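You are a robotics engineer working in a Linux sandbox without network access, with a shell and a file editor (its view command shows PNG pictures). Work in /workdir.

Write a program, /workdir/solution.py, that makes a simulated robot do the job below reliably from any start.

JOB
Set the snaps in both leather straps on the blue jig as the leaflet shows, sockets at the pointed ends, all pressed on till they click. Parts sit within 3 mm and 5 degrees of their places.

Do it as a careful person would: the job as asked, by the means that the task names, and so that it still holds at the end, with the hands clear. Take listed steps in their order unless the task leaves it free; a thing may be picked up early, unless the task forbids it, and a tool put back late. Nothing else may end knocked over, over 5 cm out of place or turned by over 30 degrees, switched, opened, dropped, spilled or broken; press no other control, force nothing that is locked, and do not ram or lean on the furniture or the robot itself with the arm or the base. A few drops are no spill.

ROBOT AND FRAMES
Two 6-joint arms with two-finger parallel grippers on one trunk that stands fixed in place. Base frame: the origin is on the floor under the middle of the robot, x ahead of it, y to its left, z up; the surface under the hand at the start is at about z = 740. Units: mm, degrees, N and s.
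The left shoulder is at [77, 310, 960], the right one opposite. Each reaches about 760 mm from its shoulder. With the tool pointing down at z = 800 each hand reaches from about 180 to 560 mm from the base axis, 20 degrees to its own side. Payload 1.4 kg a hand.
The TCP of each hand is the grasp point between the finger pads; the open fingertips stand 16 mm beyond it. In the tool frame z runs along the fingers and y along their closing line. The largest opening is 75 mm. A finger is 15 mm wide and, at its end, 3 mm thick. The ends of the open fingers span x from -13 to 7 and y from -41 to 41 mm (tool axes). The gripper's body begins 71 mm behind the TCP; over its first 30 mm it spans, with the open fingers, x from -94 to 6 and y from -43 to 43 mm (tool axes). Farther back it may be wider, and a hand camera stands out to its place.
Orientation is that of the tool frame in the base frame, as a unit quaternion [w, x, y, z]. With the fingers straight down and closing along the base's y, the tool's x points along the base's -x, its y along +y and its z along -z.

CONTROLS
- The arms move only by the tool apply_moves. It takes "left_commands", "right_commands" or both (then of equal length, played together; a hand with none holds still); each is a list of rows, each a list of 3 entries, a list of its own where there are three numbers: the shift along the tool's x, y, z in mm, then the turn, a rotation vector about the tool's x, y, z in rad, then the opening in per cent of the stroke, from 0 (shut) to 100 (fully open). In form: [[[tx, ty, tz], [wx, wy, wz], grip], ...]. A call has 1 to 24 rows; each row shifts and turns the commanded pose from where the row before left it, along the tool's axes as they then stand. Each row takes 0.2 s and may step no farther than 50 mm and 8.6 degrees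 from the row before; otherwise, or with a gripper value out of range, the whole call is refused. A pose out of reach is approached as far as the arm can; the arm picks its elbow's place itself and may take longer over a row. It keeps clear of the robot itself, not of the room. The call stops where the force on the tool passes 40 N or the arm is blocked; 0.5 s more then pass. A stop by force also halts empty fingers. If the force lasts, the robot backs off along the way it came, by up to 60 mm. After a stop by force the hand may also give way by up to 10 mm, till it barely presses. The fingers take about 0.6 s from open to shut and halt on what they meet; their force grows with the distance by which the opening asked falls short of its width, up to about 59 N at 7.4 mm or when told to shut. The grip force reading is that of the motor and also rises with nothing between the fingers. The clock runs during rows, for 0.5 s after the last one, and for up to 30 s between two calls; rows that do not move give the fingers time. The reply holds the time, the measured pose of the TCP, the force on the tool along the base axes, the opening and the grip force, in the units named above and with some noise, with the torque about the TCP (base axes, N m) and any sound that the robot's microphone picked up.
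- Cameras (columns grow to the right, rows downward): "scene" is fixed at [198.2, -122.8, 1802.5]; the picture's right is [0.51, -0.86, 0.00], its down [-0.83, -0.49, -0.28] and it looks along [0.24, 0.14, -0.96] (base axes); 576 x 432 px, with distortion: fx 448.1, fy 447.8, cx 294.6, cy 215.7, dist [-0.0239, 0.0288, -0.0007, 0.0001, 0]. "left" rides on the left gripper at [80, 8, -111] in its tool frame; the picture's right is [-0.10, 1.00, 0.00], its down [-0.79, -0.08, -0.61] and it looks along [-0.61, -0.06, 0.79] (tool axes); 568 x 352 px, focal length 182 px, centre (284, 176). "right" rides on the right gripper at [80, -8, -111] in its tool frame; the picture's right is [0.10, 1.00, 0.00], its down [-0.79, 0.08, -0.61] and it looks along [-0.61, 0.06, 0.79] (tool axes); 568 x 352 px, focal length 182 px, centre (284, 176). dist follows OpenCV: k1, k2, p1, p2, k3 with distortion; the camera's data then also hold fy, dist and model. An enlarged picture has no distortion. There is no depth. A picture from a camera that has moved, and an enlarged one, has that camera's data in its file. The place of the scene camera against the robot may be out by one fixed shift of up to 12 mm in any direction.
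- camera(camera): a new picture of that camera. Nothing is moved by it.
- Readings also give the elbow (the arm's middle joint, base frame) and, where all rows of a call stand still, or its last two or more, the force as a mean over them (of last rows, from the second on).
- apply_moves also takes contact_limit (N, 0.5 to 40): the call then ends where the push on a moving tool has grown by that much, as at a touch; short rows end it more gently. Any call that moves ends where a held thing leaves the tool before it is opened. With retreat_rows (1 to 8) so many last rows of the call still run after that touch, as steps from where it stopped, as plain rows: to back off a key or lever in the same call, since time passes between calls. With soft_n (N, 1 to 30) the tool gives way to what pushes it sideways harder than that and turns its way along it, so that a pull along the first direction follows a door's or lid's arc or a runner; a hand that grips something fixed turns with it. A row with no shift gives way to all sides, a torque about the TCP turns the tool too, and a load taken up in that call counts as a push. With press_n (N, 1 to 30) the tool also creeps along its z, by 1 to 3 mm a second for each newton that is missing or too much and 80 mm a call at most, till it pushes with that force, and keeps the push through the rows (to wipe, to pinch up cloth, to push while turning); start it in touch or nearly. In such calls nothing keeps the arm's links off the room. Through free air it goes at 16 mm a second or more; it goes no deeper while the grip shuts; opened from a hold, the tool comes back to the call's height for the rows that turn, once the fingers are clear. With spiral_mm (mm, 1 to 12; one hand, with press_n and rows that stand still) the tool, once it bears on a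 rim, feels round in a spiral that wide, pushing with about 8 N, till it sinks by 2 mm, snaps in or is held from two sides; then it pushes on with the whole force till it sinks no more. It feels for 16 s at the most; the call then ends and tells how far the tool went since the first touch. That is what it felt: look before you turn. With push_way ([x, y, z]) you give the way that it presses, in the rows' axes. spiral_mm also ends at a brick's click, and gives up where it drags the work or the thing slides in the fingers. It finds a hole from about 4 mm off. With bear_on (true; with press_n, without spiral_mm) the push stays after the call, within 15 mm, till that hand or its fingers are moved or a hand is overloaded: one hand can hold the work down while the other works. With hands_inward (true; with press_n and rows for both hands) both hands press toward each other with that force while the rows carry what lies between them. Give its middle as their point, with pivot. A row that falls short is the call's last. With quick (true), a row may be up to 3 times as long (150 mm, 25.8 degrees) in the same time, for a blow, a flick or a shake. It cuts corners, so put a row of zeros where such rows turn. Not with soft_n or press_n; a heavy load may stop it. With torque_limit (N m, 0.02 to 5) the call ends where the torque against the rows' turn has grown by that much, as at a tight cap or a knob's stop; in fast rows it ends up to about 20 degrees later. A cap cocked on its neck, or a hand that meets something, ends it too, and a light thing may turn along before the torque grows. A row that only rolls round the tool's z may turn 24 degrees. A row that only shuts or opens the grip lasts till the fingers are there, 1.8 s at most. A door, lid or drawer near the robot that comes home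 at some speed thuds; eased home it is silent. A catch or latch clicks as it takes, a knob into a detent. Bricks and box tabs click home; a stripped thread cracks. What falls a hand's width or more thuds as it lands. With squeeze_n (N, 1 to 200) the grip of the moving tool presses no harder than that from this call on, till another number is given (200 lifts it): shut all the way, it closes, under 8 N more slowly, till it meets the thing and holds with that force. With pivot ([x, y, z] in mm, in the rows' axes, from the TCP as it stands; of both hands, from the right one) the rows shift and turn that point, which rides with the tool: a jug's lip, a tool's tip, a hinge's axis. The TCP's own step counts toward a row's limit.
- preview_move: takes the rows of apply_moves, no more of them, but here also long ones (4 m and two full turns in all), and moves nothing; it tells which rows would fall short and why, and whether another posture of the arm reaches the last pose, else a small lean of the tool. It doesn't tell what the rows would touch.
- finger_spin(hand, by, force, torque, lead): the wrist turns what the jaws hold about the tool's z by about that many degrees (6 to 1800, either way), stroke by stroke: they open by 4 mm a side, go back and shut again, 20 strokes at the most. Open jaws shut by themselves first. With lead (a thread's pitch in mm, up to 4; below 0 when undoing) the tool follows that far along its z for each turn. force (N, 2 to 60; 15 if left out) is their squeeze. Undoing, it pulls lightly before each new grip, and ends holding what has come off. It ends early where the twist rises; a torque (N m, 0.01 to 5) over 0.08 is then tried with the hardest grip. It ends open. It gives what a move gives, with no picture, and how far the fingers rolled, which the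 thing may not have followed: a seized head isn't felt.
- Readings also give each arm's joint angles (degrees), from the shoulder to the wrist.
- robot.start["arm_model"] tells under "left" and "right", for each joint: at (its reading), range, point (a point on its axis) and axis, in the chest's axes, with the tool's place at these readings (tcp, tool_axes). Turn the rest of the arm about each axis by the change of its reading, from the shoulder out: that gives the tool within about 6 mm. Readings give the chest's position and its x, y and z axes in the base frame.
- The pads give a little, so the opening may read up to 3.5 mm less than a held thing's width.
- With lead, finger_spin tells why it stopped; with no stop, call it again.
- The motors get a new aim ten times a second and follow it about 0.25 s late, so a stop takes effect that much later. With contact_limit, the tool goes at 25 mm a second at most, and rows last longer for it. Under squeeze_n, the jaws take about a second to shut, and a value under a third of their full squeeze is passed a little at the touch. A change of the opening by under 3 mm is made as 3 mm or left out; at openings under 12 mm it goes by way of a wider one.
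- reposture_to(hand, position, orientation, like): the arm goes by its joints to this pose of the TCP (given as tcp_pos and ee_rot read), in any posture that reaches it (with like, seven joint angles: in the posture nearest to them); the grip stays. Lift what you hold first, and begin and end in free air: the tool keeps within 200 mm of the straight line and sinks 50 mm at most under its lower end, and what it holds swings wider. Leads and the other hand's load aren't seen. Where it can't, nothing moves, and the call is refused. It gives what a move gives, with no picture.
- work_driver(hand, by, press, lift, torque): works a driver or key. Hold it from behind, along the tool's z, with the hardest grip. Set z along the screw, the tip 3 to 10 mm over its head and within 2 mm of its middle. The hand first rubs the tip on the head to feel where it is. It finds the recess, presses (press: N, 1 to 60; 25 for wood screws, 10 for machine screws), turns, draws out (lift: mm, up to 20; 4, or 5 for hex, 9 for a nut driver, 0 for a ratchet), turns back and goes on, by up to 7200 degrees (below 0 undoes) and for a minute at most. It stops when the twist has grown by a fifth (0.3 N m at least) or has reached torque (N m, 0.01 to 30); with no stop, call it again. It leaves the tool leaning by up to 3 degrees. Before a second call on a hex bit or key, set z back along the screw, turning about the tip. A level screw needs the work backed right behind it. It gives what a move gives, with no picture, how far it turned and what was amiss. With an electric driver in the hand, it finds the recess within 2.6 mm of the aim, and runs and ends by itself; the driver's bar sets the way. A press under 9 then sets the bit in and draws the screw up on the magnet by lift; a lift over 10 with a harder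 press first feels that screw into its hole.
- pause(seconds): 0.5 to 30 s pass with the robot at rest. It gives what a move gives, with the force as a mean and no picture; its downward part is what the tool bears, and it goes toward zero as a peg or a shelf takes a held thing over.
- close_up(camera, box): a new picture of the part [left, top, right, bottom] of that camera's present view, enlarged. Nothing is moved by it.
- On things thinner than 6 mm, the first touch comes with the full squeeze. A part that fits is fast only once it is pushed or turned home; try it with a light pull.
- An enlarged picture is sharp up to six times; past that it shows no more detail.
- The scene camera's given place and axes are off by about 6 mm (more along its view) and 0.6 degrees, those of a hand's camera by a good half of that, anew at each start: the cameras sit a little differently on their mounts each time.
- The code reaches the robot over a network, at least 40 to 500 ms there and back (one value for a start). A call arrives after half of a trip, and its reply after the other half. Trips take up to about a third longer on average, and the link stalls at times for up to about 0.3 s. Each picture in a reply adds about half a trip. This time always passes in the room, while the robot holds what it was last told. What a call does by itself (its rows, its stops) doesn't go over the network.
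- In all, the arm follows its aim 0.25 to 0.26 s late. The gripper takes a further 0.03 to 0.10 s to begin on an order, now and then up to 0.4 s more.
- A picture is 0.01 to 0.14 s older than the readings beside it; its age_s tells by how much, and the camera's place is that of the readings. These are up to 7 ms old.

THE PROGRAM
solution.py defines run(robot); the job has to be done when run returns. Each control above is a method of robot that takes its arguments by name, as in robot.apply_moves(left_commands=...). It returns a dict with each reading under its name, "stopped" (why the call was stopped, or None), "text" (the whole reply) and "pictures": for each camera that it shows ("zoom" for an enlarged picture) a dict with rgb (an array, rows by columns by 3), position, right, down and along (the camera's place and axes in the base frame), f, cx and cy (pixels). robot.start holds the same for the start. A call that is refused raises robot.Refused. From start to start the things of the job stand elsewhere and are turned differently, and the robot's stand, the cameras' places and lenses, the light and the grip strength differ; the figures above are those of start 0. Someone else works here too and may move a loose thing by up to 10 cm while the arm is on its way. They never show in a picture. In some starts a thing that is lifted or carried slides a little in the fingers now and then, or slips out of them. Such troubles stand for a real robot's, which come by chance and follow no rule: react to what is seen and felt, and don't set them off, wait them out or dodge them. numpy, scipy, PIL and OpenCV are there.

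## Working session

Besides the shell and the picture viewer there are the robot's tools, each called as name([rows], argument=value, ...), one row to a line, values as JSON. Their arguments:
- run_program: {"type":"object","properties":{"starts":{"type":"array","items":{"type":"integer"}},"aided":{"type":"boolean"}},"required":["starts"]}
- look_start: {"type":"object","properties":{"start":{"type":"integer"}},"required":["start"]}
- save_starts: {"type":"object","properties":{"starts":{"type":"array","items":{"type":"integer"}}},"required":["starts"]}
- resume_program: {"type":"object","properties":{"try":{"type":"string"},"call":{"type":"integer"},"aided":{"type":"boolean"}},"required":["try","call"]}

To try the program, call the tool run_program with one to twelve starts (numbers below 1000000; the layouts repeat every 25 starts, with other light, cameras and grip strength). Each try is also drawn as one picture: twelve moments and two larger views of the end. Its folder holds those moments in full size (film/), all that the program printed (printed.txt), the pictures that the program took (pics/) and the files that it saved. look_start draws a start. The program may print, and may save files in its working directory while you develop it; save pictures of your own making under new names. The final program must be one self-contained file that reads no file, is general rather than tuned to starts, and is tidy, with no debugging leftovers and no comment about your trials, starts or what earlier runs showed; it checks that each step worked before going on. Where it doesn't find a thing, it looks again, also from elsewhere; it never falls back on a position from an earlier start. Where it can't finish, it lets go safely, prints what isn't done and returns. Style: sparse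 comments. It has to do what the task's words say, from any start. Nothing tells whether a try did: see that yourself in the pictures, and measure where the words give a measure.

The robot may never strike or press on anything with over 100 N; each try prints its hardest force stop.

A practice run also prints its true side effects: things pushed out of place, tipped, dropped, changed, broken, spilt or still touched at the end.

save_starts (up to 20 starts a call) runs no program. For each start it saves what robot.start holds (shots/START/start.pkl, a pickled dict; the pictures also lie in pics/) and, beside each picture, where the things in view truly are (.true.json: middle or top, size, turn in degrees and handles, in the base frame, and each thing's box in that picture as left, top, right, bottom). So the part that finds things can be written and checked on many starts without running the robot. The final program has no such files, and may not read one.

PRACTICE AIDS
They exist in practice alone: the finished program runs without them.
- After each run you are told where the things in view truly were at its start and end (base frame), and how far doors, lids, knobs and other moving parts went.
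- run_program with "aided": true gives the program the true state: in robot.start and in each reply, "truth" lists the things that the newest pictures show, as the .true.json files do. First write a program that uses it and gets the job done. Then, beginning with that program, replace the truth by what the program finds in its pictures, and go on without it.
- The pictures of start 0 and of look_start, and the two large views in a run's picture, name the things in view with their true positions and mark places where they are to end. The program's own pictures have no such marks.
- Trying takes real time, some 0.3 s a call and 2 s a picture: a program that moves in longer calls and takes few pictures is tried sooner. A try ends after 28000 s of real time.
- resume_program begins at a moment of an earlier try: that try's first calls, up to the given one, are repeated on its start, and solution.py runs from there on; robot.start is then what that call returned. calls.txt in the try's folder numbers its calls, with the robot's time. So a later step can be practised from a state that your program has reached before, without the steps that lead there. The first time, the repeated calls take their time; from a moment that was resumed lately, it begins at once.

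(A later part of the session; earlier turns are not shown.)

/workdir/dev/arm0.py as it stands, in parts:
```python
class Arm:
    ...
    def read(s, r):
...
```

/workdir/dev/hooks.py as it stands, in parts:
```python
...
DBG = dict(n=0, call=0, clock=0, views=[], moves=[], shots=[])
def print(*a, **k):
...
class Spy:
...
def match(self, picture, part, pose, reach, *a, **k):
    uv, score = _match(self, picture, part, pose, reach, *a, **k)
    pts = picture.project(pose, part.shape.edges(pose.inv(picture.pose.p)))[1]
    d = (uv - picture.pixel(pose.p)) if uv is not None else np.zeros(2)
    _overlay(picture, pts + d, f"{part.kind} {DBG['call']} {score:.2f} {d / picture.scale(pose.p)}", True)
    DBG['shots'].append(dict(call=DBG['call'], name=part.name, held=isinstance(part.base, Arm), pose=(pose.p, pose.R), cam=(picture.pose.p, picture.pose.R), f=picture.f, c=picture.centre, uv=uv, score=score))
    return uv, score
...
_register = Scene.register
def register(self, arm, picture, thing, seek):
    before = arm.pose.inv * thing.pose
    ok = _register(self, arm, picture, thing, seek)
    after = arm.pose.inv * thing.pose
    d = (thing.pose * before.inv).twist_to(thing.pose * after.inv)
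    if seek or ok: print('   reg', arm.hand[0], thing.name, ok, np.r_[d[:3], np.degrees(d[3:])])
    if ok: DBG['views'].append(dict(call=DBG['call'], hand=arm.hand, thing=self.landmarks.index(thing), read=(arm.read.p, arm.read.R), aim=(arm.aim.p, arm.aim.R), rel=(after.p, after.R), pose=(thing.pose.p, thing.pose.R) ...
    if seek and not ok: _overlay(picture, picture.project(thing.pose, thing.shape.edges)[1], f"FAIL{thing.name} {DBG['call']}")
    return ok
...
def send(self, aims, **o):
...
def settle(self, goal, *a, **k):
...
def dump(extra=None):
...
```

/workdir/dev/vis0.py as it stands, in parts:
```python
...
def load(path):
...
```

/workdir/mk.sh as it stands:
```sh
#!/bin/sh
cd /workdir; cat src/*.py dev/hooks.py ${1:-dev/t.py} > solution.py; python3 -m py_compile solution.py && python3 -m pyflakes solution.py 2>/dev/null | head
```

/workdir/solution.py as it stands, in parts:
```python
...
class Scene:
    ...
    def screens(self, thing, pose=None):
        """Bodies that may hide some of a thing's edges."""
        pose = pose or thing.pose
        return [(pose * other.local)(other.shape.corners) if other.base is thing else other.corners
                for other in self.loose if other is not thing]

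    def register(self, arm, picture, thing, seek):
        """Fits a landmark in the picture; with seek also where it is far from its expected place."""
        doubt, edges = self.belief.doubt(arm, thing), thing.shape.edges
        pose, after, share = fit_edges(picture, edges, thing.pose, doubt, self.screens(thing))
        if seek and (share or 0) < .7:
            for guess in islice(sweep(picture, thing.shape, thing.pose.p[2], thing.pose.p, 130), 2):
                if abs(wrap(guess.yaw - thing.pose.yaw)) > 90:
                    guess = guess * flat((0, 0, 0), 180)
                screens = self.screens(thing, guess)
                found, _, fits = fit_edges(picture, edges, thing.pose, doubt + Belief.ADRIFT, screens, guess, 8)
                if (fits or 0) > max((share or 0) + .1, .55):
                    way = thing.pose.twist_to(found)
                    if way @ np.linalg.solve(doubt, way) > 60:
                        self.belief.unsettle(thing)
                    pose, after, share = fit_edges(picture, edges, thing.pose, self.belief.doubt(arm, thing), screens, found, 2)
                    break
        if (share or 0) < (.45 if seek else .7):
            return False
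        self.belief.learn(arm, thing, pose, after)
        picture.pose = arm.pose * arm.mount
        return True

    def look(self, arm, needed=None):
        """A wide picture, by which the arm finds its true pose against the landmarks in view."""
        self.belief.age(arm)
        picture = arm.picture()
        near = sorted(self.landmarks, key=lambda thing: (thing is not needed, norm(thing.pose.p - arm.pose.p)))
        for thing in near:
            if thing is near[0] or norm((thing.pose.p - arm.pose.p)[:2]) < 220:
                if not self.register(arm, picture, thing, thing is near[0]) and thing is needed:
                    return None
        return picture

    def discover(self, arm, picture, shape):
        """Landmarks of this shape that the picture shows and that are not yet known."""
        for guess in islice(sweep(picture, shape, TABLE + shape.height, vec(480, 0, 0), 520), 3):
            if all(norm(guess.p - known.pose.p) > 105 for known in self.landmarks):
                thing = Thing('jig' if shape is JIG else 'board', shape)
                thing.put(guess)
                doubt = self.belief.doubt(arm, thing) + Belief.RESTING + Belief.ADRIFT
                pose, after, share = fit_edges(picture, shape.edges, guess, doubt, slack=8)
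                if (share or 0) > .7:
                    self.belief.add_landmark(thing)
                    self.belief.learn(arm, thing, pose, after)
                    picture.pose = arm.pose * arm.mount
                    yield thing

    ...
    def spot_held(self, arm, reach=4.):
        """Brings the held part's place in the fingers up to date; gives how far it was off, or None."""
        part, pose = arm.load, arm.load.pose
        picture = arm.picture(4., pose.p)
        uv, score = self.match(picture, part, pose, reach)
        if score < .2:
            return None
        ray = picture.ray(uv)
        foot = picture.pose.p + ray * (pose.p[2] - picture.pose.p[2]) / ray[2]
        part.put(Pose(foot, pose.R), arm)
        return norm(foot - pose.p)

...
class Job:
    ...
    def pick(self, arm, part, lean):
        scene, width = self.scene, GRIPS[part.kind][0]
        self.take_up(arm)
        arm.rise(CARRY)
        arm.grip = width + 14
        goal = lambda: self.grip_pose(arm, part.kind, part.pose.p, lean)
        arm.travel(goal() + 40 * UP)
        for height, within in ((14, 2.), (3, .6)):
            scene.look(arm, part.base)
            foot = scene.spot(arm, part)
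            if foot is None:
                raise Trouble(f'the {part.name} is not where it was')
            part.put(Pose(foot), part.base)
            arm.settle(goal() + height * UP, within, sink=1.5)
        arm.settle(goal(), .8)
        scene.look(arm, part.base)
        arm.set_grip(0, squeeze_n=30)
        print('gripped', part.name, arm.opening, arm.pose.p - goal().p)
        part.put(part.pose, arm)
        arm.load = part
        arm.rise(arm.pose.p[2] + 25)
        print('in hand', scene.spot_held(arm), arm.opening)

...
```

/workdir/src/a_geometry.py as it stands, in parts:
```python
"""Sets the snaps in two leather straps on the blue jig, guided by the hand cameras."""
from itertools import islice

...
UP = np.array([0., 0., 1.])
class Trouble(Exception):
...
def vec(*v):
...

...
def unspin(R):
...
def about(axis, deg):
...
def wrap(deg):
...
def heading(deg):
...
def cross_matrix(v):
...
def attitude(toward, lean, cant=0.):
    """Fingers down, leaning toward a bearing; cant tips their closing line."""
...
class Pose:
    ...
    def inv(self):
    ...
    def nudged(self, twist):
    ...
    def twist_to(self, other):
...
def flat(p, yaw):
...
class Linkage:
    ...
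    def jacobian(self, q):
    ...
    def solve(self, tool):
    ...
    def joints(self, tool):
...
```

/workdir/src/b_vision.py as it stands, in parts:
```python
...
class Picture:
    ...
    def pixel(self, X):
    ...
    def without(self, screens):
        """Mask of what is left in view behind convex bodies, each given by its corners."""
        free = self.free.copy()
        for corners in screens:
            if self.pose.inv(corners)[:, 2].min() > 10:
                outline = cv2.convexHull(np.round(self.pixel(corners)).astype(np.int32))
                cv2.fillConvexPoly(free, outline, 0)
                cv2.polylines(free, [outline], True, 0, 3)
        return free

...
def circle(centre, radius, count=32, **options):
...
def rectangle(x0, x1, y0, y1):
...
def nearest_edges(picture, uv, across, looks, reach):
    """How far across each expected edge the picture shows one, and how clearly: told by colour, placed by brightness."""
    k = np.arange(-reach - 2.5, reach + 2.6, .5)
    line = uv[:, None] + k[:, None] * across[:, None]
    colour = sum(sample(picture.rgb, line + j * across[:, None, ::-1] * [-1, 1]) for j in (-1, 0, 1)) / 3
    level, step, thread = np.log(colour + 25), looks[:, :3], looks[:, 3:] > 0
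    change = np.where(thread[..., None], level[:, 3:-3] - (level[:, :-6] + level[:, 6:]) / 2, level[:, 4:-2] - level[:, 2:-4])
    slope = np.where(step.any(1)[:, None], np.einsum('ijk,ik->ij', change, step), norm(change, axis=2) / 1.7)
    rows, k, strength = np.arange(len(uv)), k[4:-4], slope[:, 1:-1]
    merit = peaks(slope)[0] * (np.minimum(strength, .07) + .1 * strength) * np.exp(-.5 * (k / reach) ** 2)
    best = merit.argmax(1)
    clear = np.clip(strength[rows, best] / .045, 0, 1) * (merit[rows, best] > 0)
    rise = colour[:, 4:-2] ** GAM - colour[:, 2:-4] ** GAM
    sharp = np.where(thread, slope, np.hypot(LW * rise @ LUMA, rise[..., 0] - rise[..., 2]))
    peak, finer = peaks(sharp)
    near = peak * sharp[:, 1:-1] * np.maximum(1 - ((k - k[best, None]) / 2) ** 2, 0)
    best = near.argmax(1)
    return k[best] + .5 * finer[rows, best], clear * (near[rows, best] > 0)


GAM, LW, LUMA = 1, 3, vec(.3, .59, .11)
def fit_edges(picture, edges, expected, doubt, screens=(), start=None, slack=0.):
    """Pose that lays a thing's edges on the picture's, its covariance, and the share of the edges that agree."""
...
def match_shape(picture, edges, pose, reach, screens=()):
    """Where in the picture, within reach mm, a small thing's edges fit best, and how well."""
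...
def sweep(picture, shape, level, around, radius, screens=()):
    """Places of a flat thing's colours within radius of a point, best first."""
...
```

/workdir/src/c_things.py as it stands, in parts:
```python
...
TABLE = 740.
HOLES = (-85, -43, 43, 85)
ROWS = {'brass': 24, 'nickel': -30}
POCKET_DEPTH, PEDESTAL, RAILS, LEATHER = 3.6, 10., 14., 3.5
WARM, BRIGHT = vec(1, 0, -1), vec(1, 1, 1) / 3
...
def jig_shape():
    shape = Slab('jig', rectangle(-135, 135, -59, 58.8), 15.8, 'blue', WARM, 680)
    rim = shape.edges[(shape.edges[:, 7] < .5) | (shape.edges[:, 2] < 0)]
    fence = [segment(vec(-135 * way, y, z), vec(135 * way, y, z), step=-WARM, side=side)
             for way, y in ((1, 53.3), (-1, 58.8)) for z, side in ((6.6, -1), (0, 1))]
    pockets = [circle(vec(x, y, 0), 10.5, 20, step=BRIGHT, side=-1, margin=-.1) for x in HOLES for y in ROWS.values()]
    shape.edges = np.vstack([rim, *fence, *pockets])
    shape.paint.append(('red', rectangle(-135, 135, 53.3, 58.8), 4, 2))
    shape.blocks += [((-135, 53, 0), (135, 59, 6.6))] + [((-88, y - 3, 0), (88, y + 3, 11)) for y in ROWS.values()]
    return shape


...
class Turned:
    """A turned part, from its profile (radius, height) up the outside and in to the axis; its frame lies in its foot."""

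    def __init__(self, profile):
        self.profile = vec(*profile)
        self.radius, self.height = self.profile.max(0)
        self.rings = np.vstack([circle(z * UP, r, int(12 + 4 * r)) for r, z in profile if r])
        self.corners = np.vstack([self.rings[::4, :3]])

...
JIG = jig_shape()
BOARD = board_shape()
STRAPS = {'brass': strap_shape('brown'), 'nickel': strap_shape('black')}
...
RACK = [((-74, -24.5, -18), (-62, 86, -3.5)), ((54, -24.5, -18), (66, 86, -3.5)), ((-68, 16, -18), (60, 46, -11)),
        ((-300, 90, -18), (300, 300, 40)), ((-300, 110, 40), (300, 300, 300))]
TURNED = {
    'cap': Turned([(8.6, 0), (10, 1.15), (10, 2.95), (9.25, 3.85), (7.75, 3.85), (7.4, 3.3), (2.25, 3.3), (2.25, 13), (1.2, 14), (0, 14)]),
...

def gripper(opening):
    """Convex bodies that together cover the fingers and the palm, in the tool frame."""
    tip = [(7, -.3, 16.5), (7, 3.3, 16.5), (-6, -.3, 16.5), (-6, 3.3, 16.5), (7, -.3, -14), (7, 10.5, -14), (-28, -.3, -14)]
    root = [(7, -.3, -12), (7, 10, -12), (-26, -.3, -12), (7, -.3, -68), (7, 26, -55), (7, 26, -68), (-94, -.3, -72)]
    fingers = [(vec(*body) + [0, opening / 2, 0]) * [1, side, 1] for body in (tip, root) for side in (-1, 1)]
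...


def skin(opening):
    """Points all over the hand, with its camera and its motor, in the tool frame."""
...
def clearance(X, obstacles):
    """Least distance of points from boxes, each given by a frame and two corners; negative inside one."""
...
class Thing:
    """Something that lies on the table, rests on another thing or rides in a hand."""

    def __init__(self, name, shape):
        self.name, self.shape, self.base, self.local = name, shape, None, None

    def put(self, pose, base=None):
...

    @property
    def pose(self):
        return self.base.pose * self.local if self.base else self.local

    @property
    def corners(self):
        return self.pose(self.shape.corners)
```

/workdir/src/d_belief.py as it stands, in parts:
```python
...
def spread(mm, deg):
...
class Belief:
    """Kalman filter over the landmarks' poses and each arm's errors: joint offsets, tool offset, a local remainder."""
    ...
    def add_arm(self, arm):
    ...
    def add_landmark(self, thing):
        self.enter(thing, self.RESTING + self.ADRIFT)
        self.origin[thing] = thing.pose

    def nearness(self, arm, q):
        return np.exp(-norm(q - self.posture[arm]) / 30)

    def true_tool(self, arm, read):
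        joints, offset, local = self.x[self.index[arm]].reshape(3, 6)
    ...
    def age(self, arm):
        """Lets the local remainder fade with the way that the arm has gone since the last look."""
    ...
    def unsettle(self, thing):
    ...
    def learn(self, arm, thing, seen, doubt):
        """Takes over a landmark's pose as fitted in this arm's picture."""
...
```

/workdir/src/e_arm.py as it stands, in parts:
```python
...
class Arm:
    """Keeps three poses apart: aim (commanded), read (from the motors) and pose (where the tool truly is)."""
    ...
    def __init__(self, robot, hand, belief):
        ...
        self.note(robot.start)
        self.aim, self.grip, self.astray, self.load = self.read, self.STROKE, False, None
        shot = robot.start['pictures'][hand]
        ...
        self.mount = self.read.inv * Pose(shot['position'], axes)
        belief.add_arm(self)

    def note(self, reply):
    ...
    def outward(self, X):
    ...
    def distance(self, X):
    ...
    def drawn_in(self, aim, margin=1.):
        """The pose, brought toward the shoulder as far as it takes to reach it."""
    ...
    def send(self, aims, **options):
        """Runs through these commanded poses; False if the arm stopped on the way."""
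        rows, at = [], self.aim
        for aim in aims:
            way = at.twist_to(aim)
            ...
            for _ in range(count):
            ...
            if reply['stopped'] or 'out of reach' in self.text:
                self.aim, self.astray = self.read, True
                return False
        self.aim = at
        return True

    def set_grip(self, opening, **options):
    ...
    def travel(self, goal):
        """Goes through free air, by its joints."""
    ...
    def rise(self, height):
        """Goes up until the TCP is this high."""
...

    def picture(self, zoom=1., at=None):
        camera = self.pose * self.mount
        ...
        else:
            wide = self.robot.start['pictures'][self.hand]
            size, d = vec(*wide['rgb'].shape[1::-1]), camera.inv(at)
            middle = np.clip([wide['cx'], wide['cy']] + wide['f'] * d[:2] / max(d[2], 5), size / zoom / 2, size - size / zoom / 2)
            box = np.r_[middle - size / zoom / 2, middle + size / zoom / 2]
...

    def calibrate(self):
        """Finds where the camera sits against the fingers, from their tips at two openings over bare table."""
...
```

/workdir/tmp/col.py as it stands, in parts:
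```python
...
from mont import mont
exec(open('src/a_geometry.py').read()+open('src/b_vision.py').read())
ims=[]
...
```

```bash
cd /workdir && python3 - <<'E'
s=open('src/b_vision.py').read()
s=s.replace("""    rise = colour[:, 4:-2] ** GAM - colour[:, 2:-4] ** GAM
    sharp = np.where(thread, slope, np.hypot(LW * rise @ LUMA, rise[..., 0] - rise[..., 2]))""","""    rise = colour[:, 4:-2] ** 1.5 - colour[:, 2:-4] ** 1.5
    sharp = np.where(thread, slope, np.hypot(rise @ [.45, .9, .15], rise[..., 0] - rise[..., 2]))""")
s=s.replace("GAM, LW, LUMA = 1, 3, vec(.3, .59, .11)\n","")
s=s.replace("""            if self.pose.inv(corners)[:, 2].min() > 10:
                outline = cv2.convexHull(np.round(self.pixel(corners)).astype(np.int32))
""","""            depth = self.pose.inv(corners)[:, 2] - 10
            ahead = depth > 0
            cuts = [a + (b - a) * s / (s - t) for a, s in zip(corners[ahead], depth[ahead]) for b, t in zip(corners[~ahead], depth[~ahead])]
            if ahead.any():
                outline = cv2.convexHull(np.round(self.pixel(np.vstack([corners[ahead], *cuts]))).astype(np.int32))
""")
open('src/b_vision.py','w').write(s)
s=open('src/c_things.py').read()
s=s.replace("rectangle(-135, 135, -59, 58.8)","rectangle(-135, 135, -59, 59)").replace("((1, 53.3), (-1, 58.8)) for z, side in ((6.6, -1), (0, 1))","((1, 53.5), (-1, 59.1)) for z, side in ((5.5, -1), (0, 1))").replace("circle(vec(x, y, 0), 10.5, 20, step=BRIGHT, side=-1, margin=-.1)","circle(vec(x, y, 0), 10.6, 24, step=BRIGHT, side=-1, margin=.1)").replace("rectangle(-135, 135, 53.3, 58.8)","rectangle(-135, 135, 53, 59)")
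s=s.replace("""    def __init__(self, name, shape):
        self.name, self.shape, self.base, self.local = name, shape, None, None
""","""    def __init__(self, shape, pose, base=None, metal=None):
        self.shape, self.metal, self.name = shape, metal, f'{metal} {shape.name}' if metal else shape.name
        self.put(pose, base)
""")
s=s.replace("""    def __init__(self, profile):
        self.profile = vec(*profile)
""","""    def __init__(self, name, profile):
        self.name, self.profile = name, vec(*profile)
""")
old=s[s.index("TURNED = {"):s.index("def gripper")]
s=s.replace(old,"""CAP = Turned('cap', [(8.6, 0), (10, 1.15), (10, 2.95), (9.25, 3.85), (7.75, 3.85), (7.4, 3.3), (2.25, 3.3), (2.25, 13), (1.2, 14), (0, 14)])
SOCKET = Turned('socket', [(9.5, 0), (9.5, 4.9), (8.45, 6.2), (6.85, 6.2), (6.1, 5.4), (6.1, 1.5), (2.5, 1.5), (2.5, 0)])
STUD = Turned('stud', [(9.5, 0), (9.5, 1.4), (8.9, 2), (5, 2), (5, 4.8), (5.7, 6.2), (4.7, 8), (2.5, 8), (2.5, 0)])
POST = Turned('post', [(2.25, 0), (2.25, 5.8), (1.2, 6.8), (0, 6.8)])


""")
open('src/c_things.py','w').write(s)

s=open('src/d_belief.py').read()
s=s.replace("""        self.origin[thing] = thing.pose
""","""        self.origin[thing] = thing.pose

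    def forget(self, thing):
        self.origin.pop(thing, None)
        self.index.pop(thing, None)
""")
open('src/d_belief.py','w').write(s)

s=open('src/e_arm.py').read()
s=s.replace("self.aim, self.grip, self.astray, self.load = self.read, self.STROKE, False, None","self.aim, self.grip, self.load, self.sinking = self.read, self.STROKE, None, 0.")
s=s.replace("""        belief.add_arm(self)
""","""        self.view = vec(*shot['rgb'].shape[1::-1]), vec(shot['cx'], shot['cy']), shot['f']
        belief.add_arm(self)
""")
s=s.replace("""            wide = self.robot.start['pictures'][self.hand]
            size, d = vec(*wide['rgb'].shape[1::-1]), camera.inv(at)
            middle = np.clip([wide['cx'], wide['cy']] + wide['f'] * d[:2] / max(d[2], 5),""","""            (size, centre, f), d = self.view, camera.inv(at)
            middle = np.clip(centre + f * d[:2] / max(d[2], 5),""")
s=s.replace("""        rows, at = [], self.aim
""","""        rows, at, height = [], self.aim, self.read.p[2]
""")
s=s.replace("""                self.aim, self.astray = self.read, True
                return False
        self.aim = at
""","""                self.aim, self.sinking = self.read, 5.
                return False
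        self.aim = at
        if self.read.p[2] < height - .8:
            self.sinking = self.read.p[2] - at.p[2]
""")
s=s.replace('''    def picture(self''','''    @property
    def bearing_down(self):
        """How much deeper the command lies than it takes to sink through free air."""
        return self.read.p[2] - self.aim.p[2] - self.sinking

    def lower(self, goal, beyond=2.5, firm=6.):
        """Goes straight down onto a pose till the tool bears on something, or passes the pose by so much."""
        for _ in range(25):
            miss = self.pose.twist_to(goal)
            if self.bearing_down > firm or miss[2] > beyond:
                break
            miss[:2] *= .7 * (self.bearing_down < 2.5)
            miss[2], miss[3:] = -2.5, 0
            self.send([self.drawn_in(self.aim.nudged(miss), -1.5)])

    def loaded(self, aim, force, at):
        """The command that makes the soft joints push with this force at a point, the tool staying where it is."""
        q = self.linkage.joints(aim)
        torque = self.linkage.jacobian(self.linkage.joints(self.read)).T @ np.r_[force, np.cross(at - self.pose.p, force)]
        return self.linkage.pose(q + np.degrees(torque / self.STIFFNESS)) * self.linkage.pose(q).inv * aim

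    def picture(self''')
open('src/e_arm.py','w').write(s)
E
cat > src/f_scene.py <<'E'


# ---------------------------------------------------------------- what is where

class Scene:
    def __init__(self, robot):
        self.belief = Belief()
        self.arms = [Arm(robot, hand, self.belief) for hand in ('left', 'right')]
        self.jig, self.rack, self.boards, self.parts, self.straps = None, None, [], [], {}

    @property
    def landmarks(self):
        return list(self.belief.origin)

    @property
    def loose(self):
        return [*self.parts, *self.straps.values()]

    def obstacles(self, but=None):
        boxes = [(thing.pose, *block) for thing in self.landmarks if thing is not but for block in thing.shape.blocks]
        return boxes + [(self.rack, *block) for block in RACK if self.rack]

    def screens(self, thing, pose=None):
        """Bodies that may hide some of a thing's edges."""
        pose = pose or thing.pose
        return [(pose * other.local)(other.shape.corners) if other.base is thing else other.corners
                for other in self.loose if other is not thing]

    def search(self, arm, picture, thing, radius, count):
        """Fits of a flat thing wherever its colours show within radius of its expected place."""
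        shape, expected = thing.shape, thing.pose
        for guess in islice(sweep(picture, shape, expected.p[2], expected.p, radius), count):
            fits = []
            for start in (guess, guess * flat((shape.outline[:, 0].min() + shape.outline[:, 0].max(), 0, 0), 180)):
                doubt = self.belief.doubt(arm, Thing(shape, start)) + Belief.RESTING + Belief.ADRIFT
                pose, _, share = fit_edges(picture, shape.edges, start, doubt, self.screens(thing, start), slack=8)
                alike = abs(wrap(pose.yaw - expected.yaw)) < 90
                fits.append(((share or 0) + .05 * alike * (shape is BOARD), pose))
            yield max(fits, key=lambda fit: fit[0])

    def register(self, arm, picture, thing, seek, start=None):
        """Fits a landmark in the picture; with seek also where it is far from its expected place."""
        doubt, edges = self.belief.doubt(arm, thing), thing.shape.edges
        pose, after, share = fit_edges(picture, edges, thing.pose, doubt, self.screens(thing, start), start, 2 if start else 0)
        if seek and (share or 0) < .7:
            for fits, found in self.search(arm, picture, thing, 130, 2):
                if fits > max((share or 0) + .1, .55):
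                    way = thing.pose.twist_to(found)
                    if way @ np.linalg.solve(doubt, way) > 60:
                        self.belief.unsettle(thing)
                    pose, after, share = fit_edges(picture, edges, thing.pose, self.belief.doubt(arm, thing),
                                                   self.screens(thing, found), found, 2)
                    break
        if (share or 0) < (.45 if seek or start else .7):
            return False
        self.belief.learn(arm, thing, pose, after)
        picture.pose = arm.pose * arm.mount
        return True

    def look(self, arm, needed=None):
        """A wide picture, by which the arm finds its true pose against the landmarks in view."""
        self.belief.age(arm)
        picture = arm.picture()
        near = sorted(self.landmarks, key=lambda thing: (thing is not needed, norm(thing.pose.p - arm.pose.p)))
        for thing in near:
            if thing is needed or thing.shape.height > 5 and (thing is near[0] or norm((thing.pose.p - arm.pose.p)[:2]) < 220):
                if not self.register(arm, picture, thing, thing is near[0]) and thing is needed:
                    return None
        return picture

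    def discover(self, arm, picture, shape, around, radius, least=.7):
        """Landmarks of this shape that the picture shows and that are not yet known."""
        for share, pose in self.search(arm, picture, Thing(shape, Pose(around)), radius, 3):
            if share > least and all(norm(pose.p - known.pose.p) > 105 for known in self.landmarks if known.shape is shape):
                thing = Thing(shape, flat((*pose.p[:2], around[2]), pose.yaw))
                self.belief.add_landmark(thing)
                if self.register(arm, picture, thing, False, pose):
                    yield thing
                else:
                    self.belief.forget(thing)

    def match(self, picture, part, pose, reach):
        others = [other.corners for other in self.loose if other is not part and other.pose.p[2] > pose.p[2] + 5]
        return match_shape(picture, part.shape.edges(pose.inv(picture.pose.p)), pose, reach, others)

    def spot(self, arm, part, reach=4.):
        """Where a part's foot is, from an enlarged picture; None if it is not near its expected place."""
        pose = part.pose
        picture = arm.picture(np.clip(norm(pose.p - (arm.pose * arm.mount).p) / 36, 1.5, 6), pose.p + 4 * UP)
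        uv, score = self.match(picture, part, pose, reach)
        if score < .15:
            return None
        ray = picture.ray(uv)
        return picture.pose.p + ray * (pose.p[2] - picture.pose.p[2]) / ray[2]

    def spot_held(self, arm):
        """Brings the held part's place in the fingers up to date; gives how far it was off, or None."""
        part = arm.load
        pose, foot = part.pose, self.spot(arm, part)
        if foot is None:
            return None
        part.put(Pose(foot, pose.R), arm)
        return norm(foot - pose.p)

    def fit_held(self, arm, picture, doubt):
        """The same for a held strap, with a doubt about the grasp point in the strap's axes; gives the share that fits."""
        strap, carry = arm.load, np.eye(6)
        carry[:3, 3:] = -cross_matrix(strap.pose.p - arm.pose([0, 0, 14]))
        carry = carry @ block_diag(strap.pose.R, strap.pose.R)
        pose, _, share = fit_edges(picture, strap.shape.edges, strap.pose, carry @ doubt @ carry.T)
        if (share or 0) > .3:
            strap.put(pose, arm)
        return share or 0

    def stock(self, arm, board):
        """How yellow a board's parts are, and which of them stands where on it."""
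        picture = arm.picture(2., board.pose.p + PEDESTAL * UP)
        layouts = []
        for way in (1, -1):
            places = [(shape, board.pose * Pose((way * x, way * y, PEDESTAL)))
                      for x, top in zip((-75, -25, 25, 75), (SOCKET, STUD) * 2) for shape, y in ((CAP, -26), (top, 26))]
            score = sum(match_shape(picture, shape.edges(place.inv(picture.pose.p)), place, 1.5)[1] for shape, place in places)
            layouts.append((score, places))
        places = max(layouts, key=lambda layout: layout[0])[1]
        on_parts = picture.free > picture.without([place(shape.corners) for shape, place in places])
        level = np.log(picture.rgb[on_parts] + 8)
        return np.median(level[:, 1] - level[:, 2]), [Thing(shape, place, board) for shape, place in places]
E
cat > src/g_job.py <<'E'


# ---------------------------------------------------------------- getting about

CARRY = TABLE + 62


class Worker:
    def __init__(self, robot):
        self.scene = Scene(robot)
        self.arms, self.active = self.scene.arms, None

    def park(self, arm):
        arm.rise(CARRY + 30)
        arm.travel(Pose((250, 380 * arm.side, 880), attitude(20 * arm.side, 0)))

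    def take_up(self, arm):
        """Lets this arm work, with the other one out of its way."""
        if self.active not in (None, arm):
            self.park(self.active)
        self.active = arm

    def nearest(self, X):
        return min(self.arms, key=lambda arm: arm.distance(X))

    def overlook(self, arm, X, back=60., height=130.):
        """Brings the hand to where its camera sees a point clear of the fingers."""
        self.take_up(arm)
        arm.rise(CARRY)
        toward = arm.outward(X)
        lean = np.clip((arm.distance(X) - 440) / 6, 10, 35)
        arm.travel(Pose(X - heading(toward) * back + height * UP, attitude(toward, lean)))

    def survey(self):
        scene = self.scene
        for arm in self.arms:
            self.park(arm)
        for arm in self.arms:
            for x, y in ((250, 340), (230, 260), (260, 200)):
                arm.travel(Pose((x, y * arm.side, 845), attitude(10 * arm.side, 0)))
                if arm.calibrate():
                    break
            else:
                raise Trouble(f'the {arm.hand} fingertips are not seen')
        for x, y, toward, lean in ((330, 230, -12, 28), (330, 350, 15, 25), (380, 90, -25, 22)):
            for arm in self.arms:
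                self.take_up(arm)
                arm.grip = 20
                arm.travel(Pose((x, y * arm.side, 990), attitude(toward * arm.side, lean)))
                picture = scene.look(arm)
                scene.jig = scene.jig or next(scene.discover(arm, picture, JIG, vec(480, 0, TABLE + JIG.height), 400), None)
                scene.boards += scene.discover(arm, picture, BOARD, vec(480, 0, TABLE + BOARD.height), 520)
            if scene.jig and len(scene.boards) >= 2:
                break
        else:
            raise Trouble('the jig and the two boards with the parts are not all found')
        stocks = []
        for board in sorted(scene.boards, key=lambda board: board.pose.p[1]):
            arm = self.nearest(board.pose.p)
            self.overlook(arm, board.pose.p, 10, 110)
            scene.look(arm, board)
            stocks.append(scene.stock(arm, board))
        for metal, (_, parts) in zip(('nickel', 'brass'), sorted(stocks, key=lambda stock: stock[0])):
            scene.parts += [Thing(part.shape, part.pose, part.base, metal) for part in parts]
        self.find_straps()

    def find_straps(self):
        scene, level = self.scene, TABLE + RAILS + LEATHER
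        for y in (0, -110, 110, -220, 220):
            around = vec(660, y, level)
            arm = self.nearest(around)
            self.overlook(arm, around, 90, 170)
            picture = scene.look(arm)
            for metal, shape in STRAPS.items():
                if metal not in scene.straps and (metal == 'brass' or 'brass' in scene.straps):
                    near = (around, 220) if metal == 'brass' else (scene.straps['brass'].pose([0, 64, 0]), 30)
                    for strap in islice(scene.discover(arm, picture, shape, *near, least=.45), 1):
                        scene.straps[metal] = strap
            if len(scene.straps) == 2:
                scene.rack = scene.straps['brass'].pose
                return
        raise Trouble('the straps are not found')
E
cat > src/h_parts.py <<'E'


# ---------------------------------------------------------------- caps, sockets and studs

# For each kind of part: its width where it is gripped, and the height of the fingertips over its foot.
GRIPS = {CAP: (4.5, 6.5), SOCKET: (19., 2.), STUD: (11.4, 3.6)}


class Setter(Worker):
    def grip_pose(self, arm, shape, foot, lean):
        R = attitude(arm.outward(foot), lean)
        return Pose(foot + GRIPS[shape][1] * UP - R @ [np.clip(lean / 4, -2.5, 3), 0, 16], R)

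    def lean_for(self, arm, shape, feet):
        for lean in range(10, 37, 2):
            if all(arm.room(self.grip_pose(arm, shape, foot + 12 * UP, lean)) > 6 for foot in feet):
                return lean
        return None

    def pick(self, arm, part, lean):
        scene, width = self.scene, GRIPS[part.shape][0]
        self.take_up(arm)
        arm.rise(CARRY)
        arm.grip = width + 14
        goal = lambda: self.grip_pose(arm, part.shape, part.pose.p, lean)
        arm.travel(goal() + 40 * UP)
        for height, within in ((14, 2.), (4, .8)):
            scene.look(arm, part.base)
            foot = scene.spot(arm, part)
            if foot is None:
                raise Trouble(f'the {part.name} is not where it was')
            part.put(Pose(foot), part.base)
            arm.settle(goal() + height * UP, within, sink=2)
        arm.settle(goal(), 1., tries=4)
        scene.look(arm, part.base)
        arm.set_grip(0, squeeze_n=30 if part.shape is CAP else 200)
        print('gripped', part.name, arm.opening, arm.pose.p - goal().p)
        part.put(part.pose, arm)
        arm.load = part
        arm.rise(arm.pose.p[2] + 25)
        print('in hand', scene.spot_held(arm), arm.opening)

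    def place_pose(self, arm, foot, lean):
        R = attitude(arm.outward(foot), lean)
        return Pose(foot - R @ arm.load.local.p, R)

    def place(self, arm, seat, lean, above):
        scene, part = self.scene, arm.load
        goal = lambda: self.place_pose(arm, scene.jig.pose(seat), lean)
        arm.rise(CARRY)
        arm.travel(goal() + 45 * UP)
        scene.look(arm, scene.jig)
        print('in hand', scene.spot_held(arm), arm.opening)
        arm.settle(goal() + (above + 13) * UP, 1.5, sink=2)
        scene.look(arm, scene.jig)
        if part.shape is not CAP:
            foot = scene.spot(arm, Thing(POST, scene.jig.pose * Pose(seat)), 2.5)
            print('post', None if foot is None else scene.jig.pose.inv(foot) - seat)
        arm.settle(goal() + (above + 3.5) * UP, .7, sink=1.2)
        scene.look(arm, scene.jig)
        arm.settle(goal() + (above + 2) * UP, .5, sink=2, tries=4)
        print('over', arm.pose.p - goal().p)
        arm.lower(goal())
        print(' down', arm.pose.p - goal().p, arm.force, arm.bearing_down)
        scene.look(arm, scene.jig)
        print(' true', arm.pose.p - goal().p, scene.spot_held(arm))

    def press(self, arm):
        rest, start = arm.aim, arm.pose
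        for force in (4, 8, 12, 16, 20, 24, 28):
            ok = arm.send([arm.loaded(rest, -force * UP, arm.load.pose.p)])
            way = start.twist_to(arm.pose)
            print(' press', force, ok, arm.force, way[:3], np.degrees(way[3:]), arm.opening)
            if 'click' in arm.text or not ok:
                break
        self.scene.look(arm, self.scene.jig)
        print(' pressed', self.scene.jig.pose.inv(arm.load.pose.p), self.scene.spot_held(arm))
        if ok:
            arm.send([rest])

    def release(self, arm, seat):
        scene, part = self.scene, arm.load
        arm.set_grip(arm.opening + 9)
        arm.load = None
        part.put(scene.jig.pose * Pose(seat), scene.jig)
        arm.rise(arm.pose.p[2] + 25)
        scene.look(arm, scene.jig)
        foot = scene.spot(arm, part)
        print('seated', None if foot is None else scene.jig.pose.inv(foot) - seat)
E
cat > src/i_straps.py <<'E'


# ---------------------------------------------------------------- the straps

PINCH_OPENING, EDGE_OPENING = 24., 44.


def pinch(along, flip, lean, cant):
    """In a strap's frame, on its rails: the open hand with one finger under the near edge and one above."""
    R = attitude(flip, lean, cant * np.cos(np.radians(flip)))
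    up = R[:, 1] * np.sign(R[2, 1])
    lowest = min((R @ [x, 0, 16])[2] for x in (-5, 7)) - up[2] * (PINCH_OPENING / 2 + 3)
    p = vec(along - (R @ [0, 0, 10])[0], 0, 3 - RAILS - LEATHER - lowest)
    p[1] = ((vec(along, -16, -LEATHER) - p) @ up + PINCH_OPENING / 2 - 2) / up[1]
    return Pose(p, R)


def edge_grip(along, flip, lean):
    """In a strap's frame, on the table: the fingertips on either side of it."""
    R = attitude(flip, lean)
    return Pose(vec(along, 0, -LEATHER) - R @ [6 * np.sign(lean), 0, 16], R)


class Layer(Setter):
    def plan_pinch(self, strap):
        obstacles, points, plans = self.scene.obstacles(strap), skin(PINCH_OPENING), []
        for along, flip, lean, cant in product((-95, -40, -20, 0, 20, 35, 88), (0, 180), range(-20, 31, 10), (45, 50, 55)):
            tool = strap.pose * pinch(along, flip, lean, cant)
            for arm in self.arms:
                room = arm.linkage.room(tool)
                if room > 5:
                    merit = min(room / 3, clearance(tool(points), obstacles), 7) - abs(along) / 100 - abs(lean) / 50
                    plans.append((merit, arm, (along, flip, lean, cant)))
        return sorted(plans, key=lambda plan: -plan[0])

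    def plan_laying(self, seat):
        """Grips in which a hand can lay a strap on its posts, best first, each with the tilt that it takes."""
        plans = []
        for along, flip, lean, tilt in product((-64, -20, 0, 15, 64), (0, 180), range(-20, 36, 5), (0, -4, 4, -8, 8)):
            tool = seat * Pose(15 * UP, about(0, tilt)) * edge_grip(along, flip, lean)
            for arm in self.arms:
                room = arm.linkage.room(tool)
                if room > 5:
                    merit = min(room, 18) / 3 - abs(along + 10 * np.cos(np.radians(flip))) / 30 - abs(lean - 8) / 12 - abs(tilt) / 4
                    plans.append((merit, arm, (along, flip, lean), tilt))
        return sorted(plans, key=lambda plan: -plan[0])

    def free_places(self, strap):
        obstacles = self.scene.obstacles(strap)
        body = vec(*product(np.linspace(-125, 108, 16), (-16, 16), [0]))
        for x, y, yaw in product(range(240, 481, 20), range(-280, 281, 35), range(0, 360, 15)):
            place = flat((x, y, TABLE + LEATHER), yaw)
            X = place(body)
            if X[:, 0].min() > 215 and clearance(X, obstacles) > 28:
                yield place

    def plan_strap(self, strap, seat):
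        """A pinch on the rails, a free place on the table, and a grip there that can lay the strap on the jig."""
        obstacles, places = self.scene.obstacles(strap), list(self.free_places(strap))
        for (_, first, pinched), (_, second, gripped, tilt) in product(self.plan_pinch(strap)[:40:4], self.plan_laying(seat)[:24:4]):
            steps = [(first, Pose((0, 0, RAILS)) * pinch(*pinched), skin(PINCH_OPENING)), (second, edge_grip(*gripped), skin(EDGE_OPENING))]
            rooms = [min(arm.linkage.room(place * grip + lift * UP) for arm, grip, _ in steps for lift in (0, 50)) for place in places]
            for i in np.argsort(rooms)[::-1][:30]:
                if rooms[i] > 12 and all(clearance((places[i] * grip)(points), obstacles) > 15 for _, grip, points in steps):
                    print('plan', first.hand, pinched, second.hand, gripped, tilt, places[i].p, places[i].yaw, rooms[i])
                    return first, pinched, places[i], second, gripped, tilt
        raise Trouble(f'there is no way to bring the {strap.name} to the jig')

    def take_from_rails(self, arm, strap, pinched):
        scene, grip = self.scene, pinch(*pinched)
        self.take_up(arm)
        arm.rise(CARRY + 20)
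        arm.grip = PINCH_OPENING
        back = vec(0, -np.sin(np.radians(pinched[3])), np.cos(np.radians(pinched[3])))
        goal = lambda standoff: strap.pose * (grip + back * standoff)
        arm.travel(goal(40) + 35 * UP)
        for standoff in (32, 16, 0):
            if not scene.look(arm, strap):
                raise Trouble(f'the {strap.name} is not seen')
            arm.settle(goal(standoff), 1.2, sink=1.2, turn=1.5)
        scene.look(arm, strap)
        print('pinch at', arm.pose.p - goal(0).p, np.degrees(goal(0).twist_to(arm.pose)[3:]))
        scene.belief.forget(strap)
        level, arm.grip = strap.pose, 0
        arm.send([arm.aim + k * (8 * UP - 2 * level.R[:, 1]) for k in (.3, .6, 1, 1.3, 1.6)], squeeze_n=200)
        arm.set_grip(0)
        arm.rise(arm.pose.p[2] + 30)
        tilted = Pose(R=about(0, pinched[3] - 90))
        reach = (vec(pinched[0], -16, -LEATHER / 2) - grip.p) @ back
        edge = grip.p + back * reach
        local = Pose((0, *edge[1:])) * tilted * Pose((0, 16, LEATHER / 2))
        strap.put(arm.pose * grip.inv * local, arm)
        arm.load, before = strap, strap.local
        share = scene.fit_held(arm, arm.picture(), spread((3, 5, .5), (5, 1, 4)))
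        print('pinched', arm.opening, share, (before.inv * strap.local).p, np.degrees(unspin((before.inv * strap.local).R)))

    def put_on_table(self, arm, place, tilt):
        scene, strap = self.scene, arm.load
        far = Pose((0, 16, -LEATHER))
        goal = place * far * Pose(R=about(0, tilt)) * far.inv * strap.local.inv
        arm.rise(CARRY + 20)
        arm.travel(goal + 55 * UP)
        scene.look(arm)
        arm.settle(goal + 10 * UP, 3, sink=3, turn=1.5)
        arm.lower(goal, 9)
        print('on table', arm.pose.p - goal.p, arm.force)
        arm.picture()
        arm.set_grip(16)
        arm.load = None
        arm.picture()
        away = -place.R[:, 1]
        arm.send([arm.aim + (away * d + h * UP) for d, h in ((8, 4), (16, 9), (24, 14), (32, 20), (40, 30), (45, 60))])
        strap.put(place)
        scene.belief.add_landmark(strap)

    def take_from_table(self, arm, strap, gripped):
        scene = self.scene
        self.take_up(arm)
        arm.rise(CARRY + 20)
        arm.grip = EDGE_OPENING
        goal = lambda: strap.pose * edge_grip(*gripped)
        arm.travel(goal() + 70 * UP)
        for height in (30, 10, 4):
            if not scene.look(arm, strap):
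                raise Trouble(f'the {strap.name} is not seen')
            arm.settle(goal() + height * UP, 1.5, sink=1.5, turn=.6)
        arm.lower(goal(), 4, 4)
        scene.look(arm, strap)
        print('edge at', arm.pose.p - goal().p, np.degrees(goal().twist_to(arm.pose)[3:]), arm.force)
        arm.set_grip(0, squeeze_n=200)
        scene.look(arm, strap)
        scene.belief.forget(strap)
        strap.put(strap.pose, arm)
        arm.load, before = strap, strap.local
        arm.rise(arm.pose.p[2] + 40)
        share = scene.fit_held(arm, arm.picture(), spread((1, 1, .7), (1.5, 1.5, 1)))
        print('edge grip', arm.opening, share, (before.inv * strap.local).p, np.degrees(unspin((before.inv * strap.local).R)))
        print('   in tool', strap.local.p, np.degrees(unspin(edge_grip(*gripped).R @ strap.local.R)))

    def lay(self, arm, seat, tilt):
        scene, strap = self.scene, arm.load
        goal = lambda: scene.jig.pose * seat * Pose(R=about(0, tilt)) * strap.local.inv
        arm.rise(CARRY + 10)
        arm.travel(goal() + 50 * UP)
        for height, within, turn in ((26, 1.5, .5), (15, .7, .25), (13, .5, .25)):
            picture, before = scene.look(arm, scene.jig), strap.local
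            share = scene.fit_held(arm, picture, spread((.7, .5, .5), (.7, .7, .5)))
            print('   held', share, (before.inv * strap.local).p, np.degrees(unspin((before.inv * strap.local).R)))
            arm.settle(goal() + height * UP, within, sink=1.5, turn=turn)
        arm.picture(2., strap.pose.p)
        print('over', arm.pose.p - goal().p, np.degrees(goal().twist_to(arm.pose)[3:]))
        arm.lower(goal())
        picture = scene.look(arm, scene.jig)
        scene.fit_held(arm, picture, spread((.7, .5, .5), (1, 1, .5)))
        print('laid', arm.pose.p - goal().p, np.degrees(goal().twist_to(arm.pose)[3:]), arm.force)
        arm.picture(2., strap.pose.p)
        arm.set_grip(40)
        arm.load = None
        strap.put(scene.jig.pose * seat, scene.jig)
        arm.rise(CARRY + 20)
        scene.look(arm, scene.jig)

    def move_strap(self, metal):
        scene, strap = self.scene, self.scene.straps[metal]
        seat = Pose((0, ROWS[metal], LEATHER + .25))
        first, pinched, place, second, gripped, tilt = self.plan_strap(strap, scene.jig.pose * seat)
        self.take_from_rails(first, strap, pinched)
        self.put_on_table(first, place, pinched[3] - 90)
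        self.take_from_table(second, strap, gripped)
        self.lay(second, seat, tilt)


class Job(Layer):
    pass
E
sed -i 's/from itertools import islice/from itertools import islice, product/' src/a_geometry.py
python3 - <<'E'
s=open('dev/hooks.py').read()
s=s.replace("thing=self.landmarks.index(thing)","thing=thing.name").replace("def register(self, arm, picture, thing, seek):","def register(self, arm, picture, thing, seek, start=None):").replace("_register(self, arm, picture, thing, seek)","_register(self, arm, picture, thing, seek, start)").replace("{part.kind}","{part.shape.name}")
s=s.replace("if seek or ok: print('   reg', arm.hand[0], thing.name, ok, np.r_[d[:3], np.degrees(d[3:])])","if seek or ok: print('   reg', arm.hand[0], thing.name, ok, '%.2f' % (DBG['share'] or 0), np.r_[d[:3], np.degrees(d[3:])])")
s+='''_fit = fit_edges
def fit_edges(*a, **k):
    r = _fit(*a, **k); DBG['share'] = r[2]; return r
_fit_held = Scene.fit_held
def fit_held(self, arm, picture, doubt):
    share = _fit_held(self, arm, picture, doubt); s = arm.load
    DBG['views'].append(dict(call=DBG['call'], hand=arm.hand, thing=s.name, held=True, rel=(s.local.p, s.local.R), mount=(arm.mount.p, arm.mount.R), w=arm.opening, seek=False))
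    return share
Scene.fit_held = fit_held
def _named():
    d = {k: v for k, v in globals().items() if isinstance(v, (Slab, Turned)) or isinstance(v, type) and v.__module__ == Pose.__module__}
    d.update({'strap ' + k: v for k, v in STRAPS.items()}); return d
def checkpoint(job, label=''):
    names = {id(v): k for k, v in _named().items()}
    class P(pickle.Pickler):
        def persistent_id(s, o): return 'robot' if isinstance(o, Spy) else names.get(id(o))
    P(open(f"ck_{DBG['call']}.pkl", 'wb')).dump((job, DBG['call'])); print('CHECKPOINT', label, DBG['clock'])
def restore(path, robot):
    d = dict(_named(), robot=Spy(robot))
    class U(pickle.Unpickler):
        def persistent_load(s, k): return d[k]
    job, DBG['call'] = U(open(path, 'rb')).load(); return job
'''
open('dev/hooks.py','w').write(s)
E
cat > dev/t.py <<'E'
def caps(job):
    scene = job.scene
    for metal, arm in zip(ROWS, job.arms):
        for part, x in zip([p for p in scene.parts if p.metal == metal and p.shape is CAP], HOLES):
            seat = vec(x, ROWS[metal], -POCKET_DEPTH)
            lean = job.lean_for(arm, CAP, [part.pose.p, scene.jig.pose(seat)])
            print('====', part.name, x, lean, DBG['clock'])
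            if lean is None: continue
            job.pick(arm, part, lean); job.place(arm, seat, lean, POCKET_DEPTH); job.release(arm, seat)
def run(robot):
    job = Job(Spy(robot)); scene = job.scene
    try:
        job.survey()
        print([(t.name, t.pose.p, round(t.pose.yaw, 1)) for t in scene.landmarks]); checkpoint(job, 'survey')
        caps(job); checkpoint(job, 'caps')
        for metal in ROWS:
            job.move_strap(metal); checkpoint(job, metal)
        job.park(job.active)
    finally:
        dump()
E
./mk.sh
```

```text
(no output)
```

run_program(starts=[2,9])

```text
start 2: the program crashed; ended at 360 s after 448 calls; force stops 0; side effects: ss brown strap is still touched; picture: runs/012_start2/film.png
truly, at the start (base frame, mm): snap jig middle [419.0, 74.0, 751.0], turned -172.0 degrees; brass snap cap middle [523.0, 391.0, 767.0], turned -120.0 degrees; brass snap cap middle [498.0, 348.0, 767.0], turned -120.0 degrees; brass snap cap middle [473.0, 304.0, 767.0], turned -120.0 degrees; brass snap cap middle [449.0, 261.0, 767.0], turned -120.0 degrees; brown leather strap middle [605.0, 11.0, 756.0], turned -90.0 degrees; nickel snap cap middle [385.0, -195.0, 767.0], turned -61.0 degrees; nickel snap cap middle [409.0, -239.0, 767.0], turned -61.0 degrees; nickel snap cap middle [433.0, -283.0, 767.0], turned -61.0 degrees; nickel snap cap middle [457.0, -327.0, 767.0], turned -61.0 degrees; black leather strap middle [669.0, 11.0, 756.0], turned -90.0 degrees; brass snap socket middle [519.0, 279.0, 763.0], turned -120.0 degrees; brass snap socket middle [568.0, 365.0, 763.0], turned -120.0 degrees; brass snap stud middle [494.0, 235.0, 764.0], turned -120.0 degrees; brass snap stud middle [543.0, 322.0, 764.0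], turned -120.0 degrees; nickel snap socket middle [479.0, -258.0, 763.0], turned -61.0 degrees
truly, at the end (base frame, mm): snap jig middle [419.0, 74.0, 751.0], turned -172.0 degrees; brass snap cap middle [508.0, 62.0, 759.0], turned -156.0 degrees; brass snap cap middle [465.0, 56.0, 759.0], turned -154.0 degrees; brass snap cap middle [381.0, 45.0, 759.0], turned -159.0 degrees; brass snap cap middle [339.0, 38.0, 759.0], turned -157.0 degrees; brown leather strap middle [433.0, 53.0, 800.0], turned -171.0 degrees; nickel snap cap middle [500.0, 117.0, 759.0], turned -9.0 degrees; nickel snap cap middle [457.0, 110.0, 759.0], turned -32.0 degrees; nickel snap cap middle [373.0, 97.0, 759.0], turned -12.0 degrees; nickel snap cap middle [332.0, 91.0, 759.0], turned -3.0 degrees; black leather strap middle [669.0, 11.0, 756.0], turned -90.0 degrees; brass snap socket middle [519.0, 279.0, 763.0], turned -120.0 degrees; brass snap socket middle [568.0, 365.0, 763.0], turned -120.0 degrees; brass snap stud middle [494.0, 235.0, 764.0], turned -120.0 degrees; brass snap stud middle [543.0, 322.0, 764.0], turned -120.0 degrees; nickel snap socket middle [479.0, -258.0, 763.0], turned -61.0 degrees
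Traceback (most recent call last):
  File "solution.py", line 1323, in run
    job.move_strap(metal); checkpoint(job, metal)
    ~~~~~~~~~~~~~~^^^^^^^
  File "solution.py", line 1218, in move_strap
    self.lay(second, seat, tilt)
    ~~~~~~~~^^^^^^^^^^^^^^^^^^^^
  File "solution.py", line 1195, in lay
    share = scene.fit_held(arm, picture, spread((.7, .5, .5), (.7, .7, .5)))
  File "solution.py", line 1290, in fit_held
    share = _fit_held(self, arm, picture, doubt); s = arm.load
  File "solution.py", line 860, in fit_held
    pose, _, share = fit_edges(picture, strap.shape.edges, strap.pose, carry @ doubt @ carry.T)
                     ~~~~~~~~~^^^^^^^^^^^^^^^^^^^^^^^^^^^^^^^^^^^^^^^^^^^^^^^^^^^^^^^^^^^^^^^^^
  File "solution.py", line 1287, in fit_edges
    r = _fit(*a, **k); DBG['share'] = r[2]; return r
  File "solution.py", line 259, in fit_edges
    free, prior, pose = picture.without(screens), np.linalg.inv(doubt), start or expected
                        ^^^^^^^^^^^^^^^
AttributeError: 'NoneType' object has no attribute 'without'

start 9: the program ran to its end; ended at 536 s after 604 calls; force stops 0; side effects: none; picture: runs/012_start9/film.png
truly, at the start (base frame, mm): snap jig middle [511.0, 50.0, 751.0], turned -90.0 degrees; brass snap cap middle [549.0, 429.0, 767.0], turned -115.0 degrees; brass snap cap middle [528.0, 383.0, 767.0], turned -115.0 degrees; brass snap cap middle [507.0, 338.0, 767.0], turned -115.0 degrees; brass snap cap middle [487.0, 292.0, 767.0], turned -115.0 degrees; brown leather strap middle [625.0, 78.0, 756.0], turned -95.0 degrees; nickel snap cap middle [516.0, -205.0, 767.0], turned -70.0 degrees; nickel snap cap middle [534.0, -252.0, 767.0], turned -70.0 degrees; nickel snap cap middle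 [551.0, -299.0, 767.0], turned -70.0 degrees; nickel snap cap middle [568.0, -345.0, 767.0], turned -70.0 degrees; black leather strap middle [689.0, 73.0, 756.0], turned -95.0 degrees; brass snap socket middle [555.0, 316.0, 763.0], turned -115.0 degrees; brass snap socket middle [596.0, 407.0, 763.0], turned -115.0 degrees; brass snap stud middle [534.0, 271.0, 764.0], turned -115.0 degrees; brass snap stud middle [575.0, 362.0, 764.0], turned -115.0 degrees; nickel snap socket middle [600.0, -280.0, 763.0], turned -70.0 degrees
truly, at the end (base frame, mm): snap jig middle [511.0, 50.0, 751.0], turned -90.0 degrees; brass snap cap middle [535.0, 135.0, 759.0], turned -147.0 degrees; brass snap cap middle [535.0, 93.0, 759.0], turned -142.0 degrees; brown leather strap middle [534.0, 59.0, 758.0], turned -90.0 degrees; nickel snap cap middle [480.0, 135.0, 759.0], turned -34.0 degrees; nickel snap cap middle [480.0, 93.0, 759.0], turned -33.0 degrees; nickel snap cap middle [481.0, 6.0, 759.0], turned -34.0 degrees; nickel snap cap middle [480.0, -35.0, 759.0], turned -28.0 degrees; black leather strap middle [480.0, 58.0, 758.0], turned -90.0 degrees; brass snap socket middle [555.0, 316.0, 763.0], turned -115.0 degrees; brass snap socket middle [596.0, 407.0, 763.0], turned -115.0 degrees; brass snap stud middle [534.0, 271.0, 764.0], turned -115.0 degrees; brass snap stud middle [575.0, 362.0, 764.0], turned -115.0 degrees; nickel snap socket middle [600.0, -280.0, 763.0], turned -70.0 degrees; nickel snap socket middle [565.0, -187.0, 763.0], turned -70.0 degrees; nickel snap stud middle [617.0, -327.0, 764.0], turned -70.0 degrees
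```

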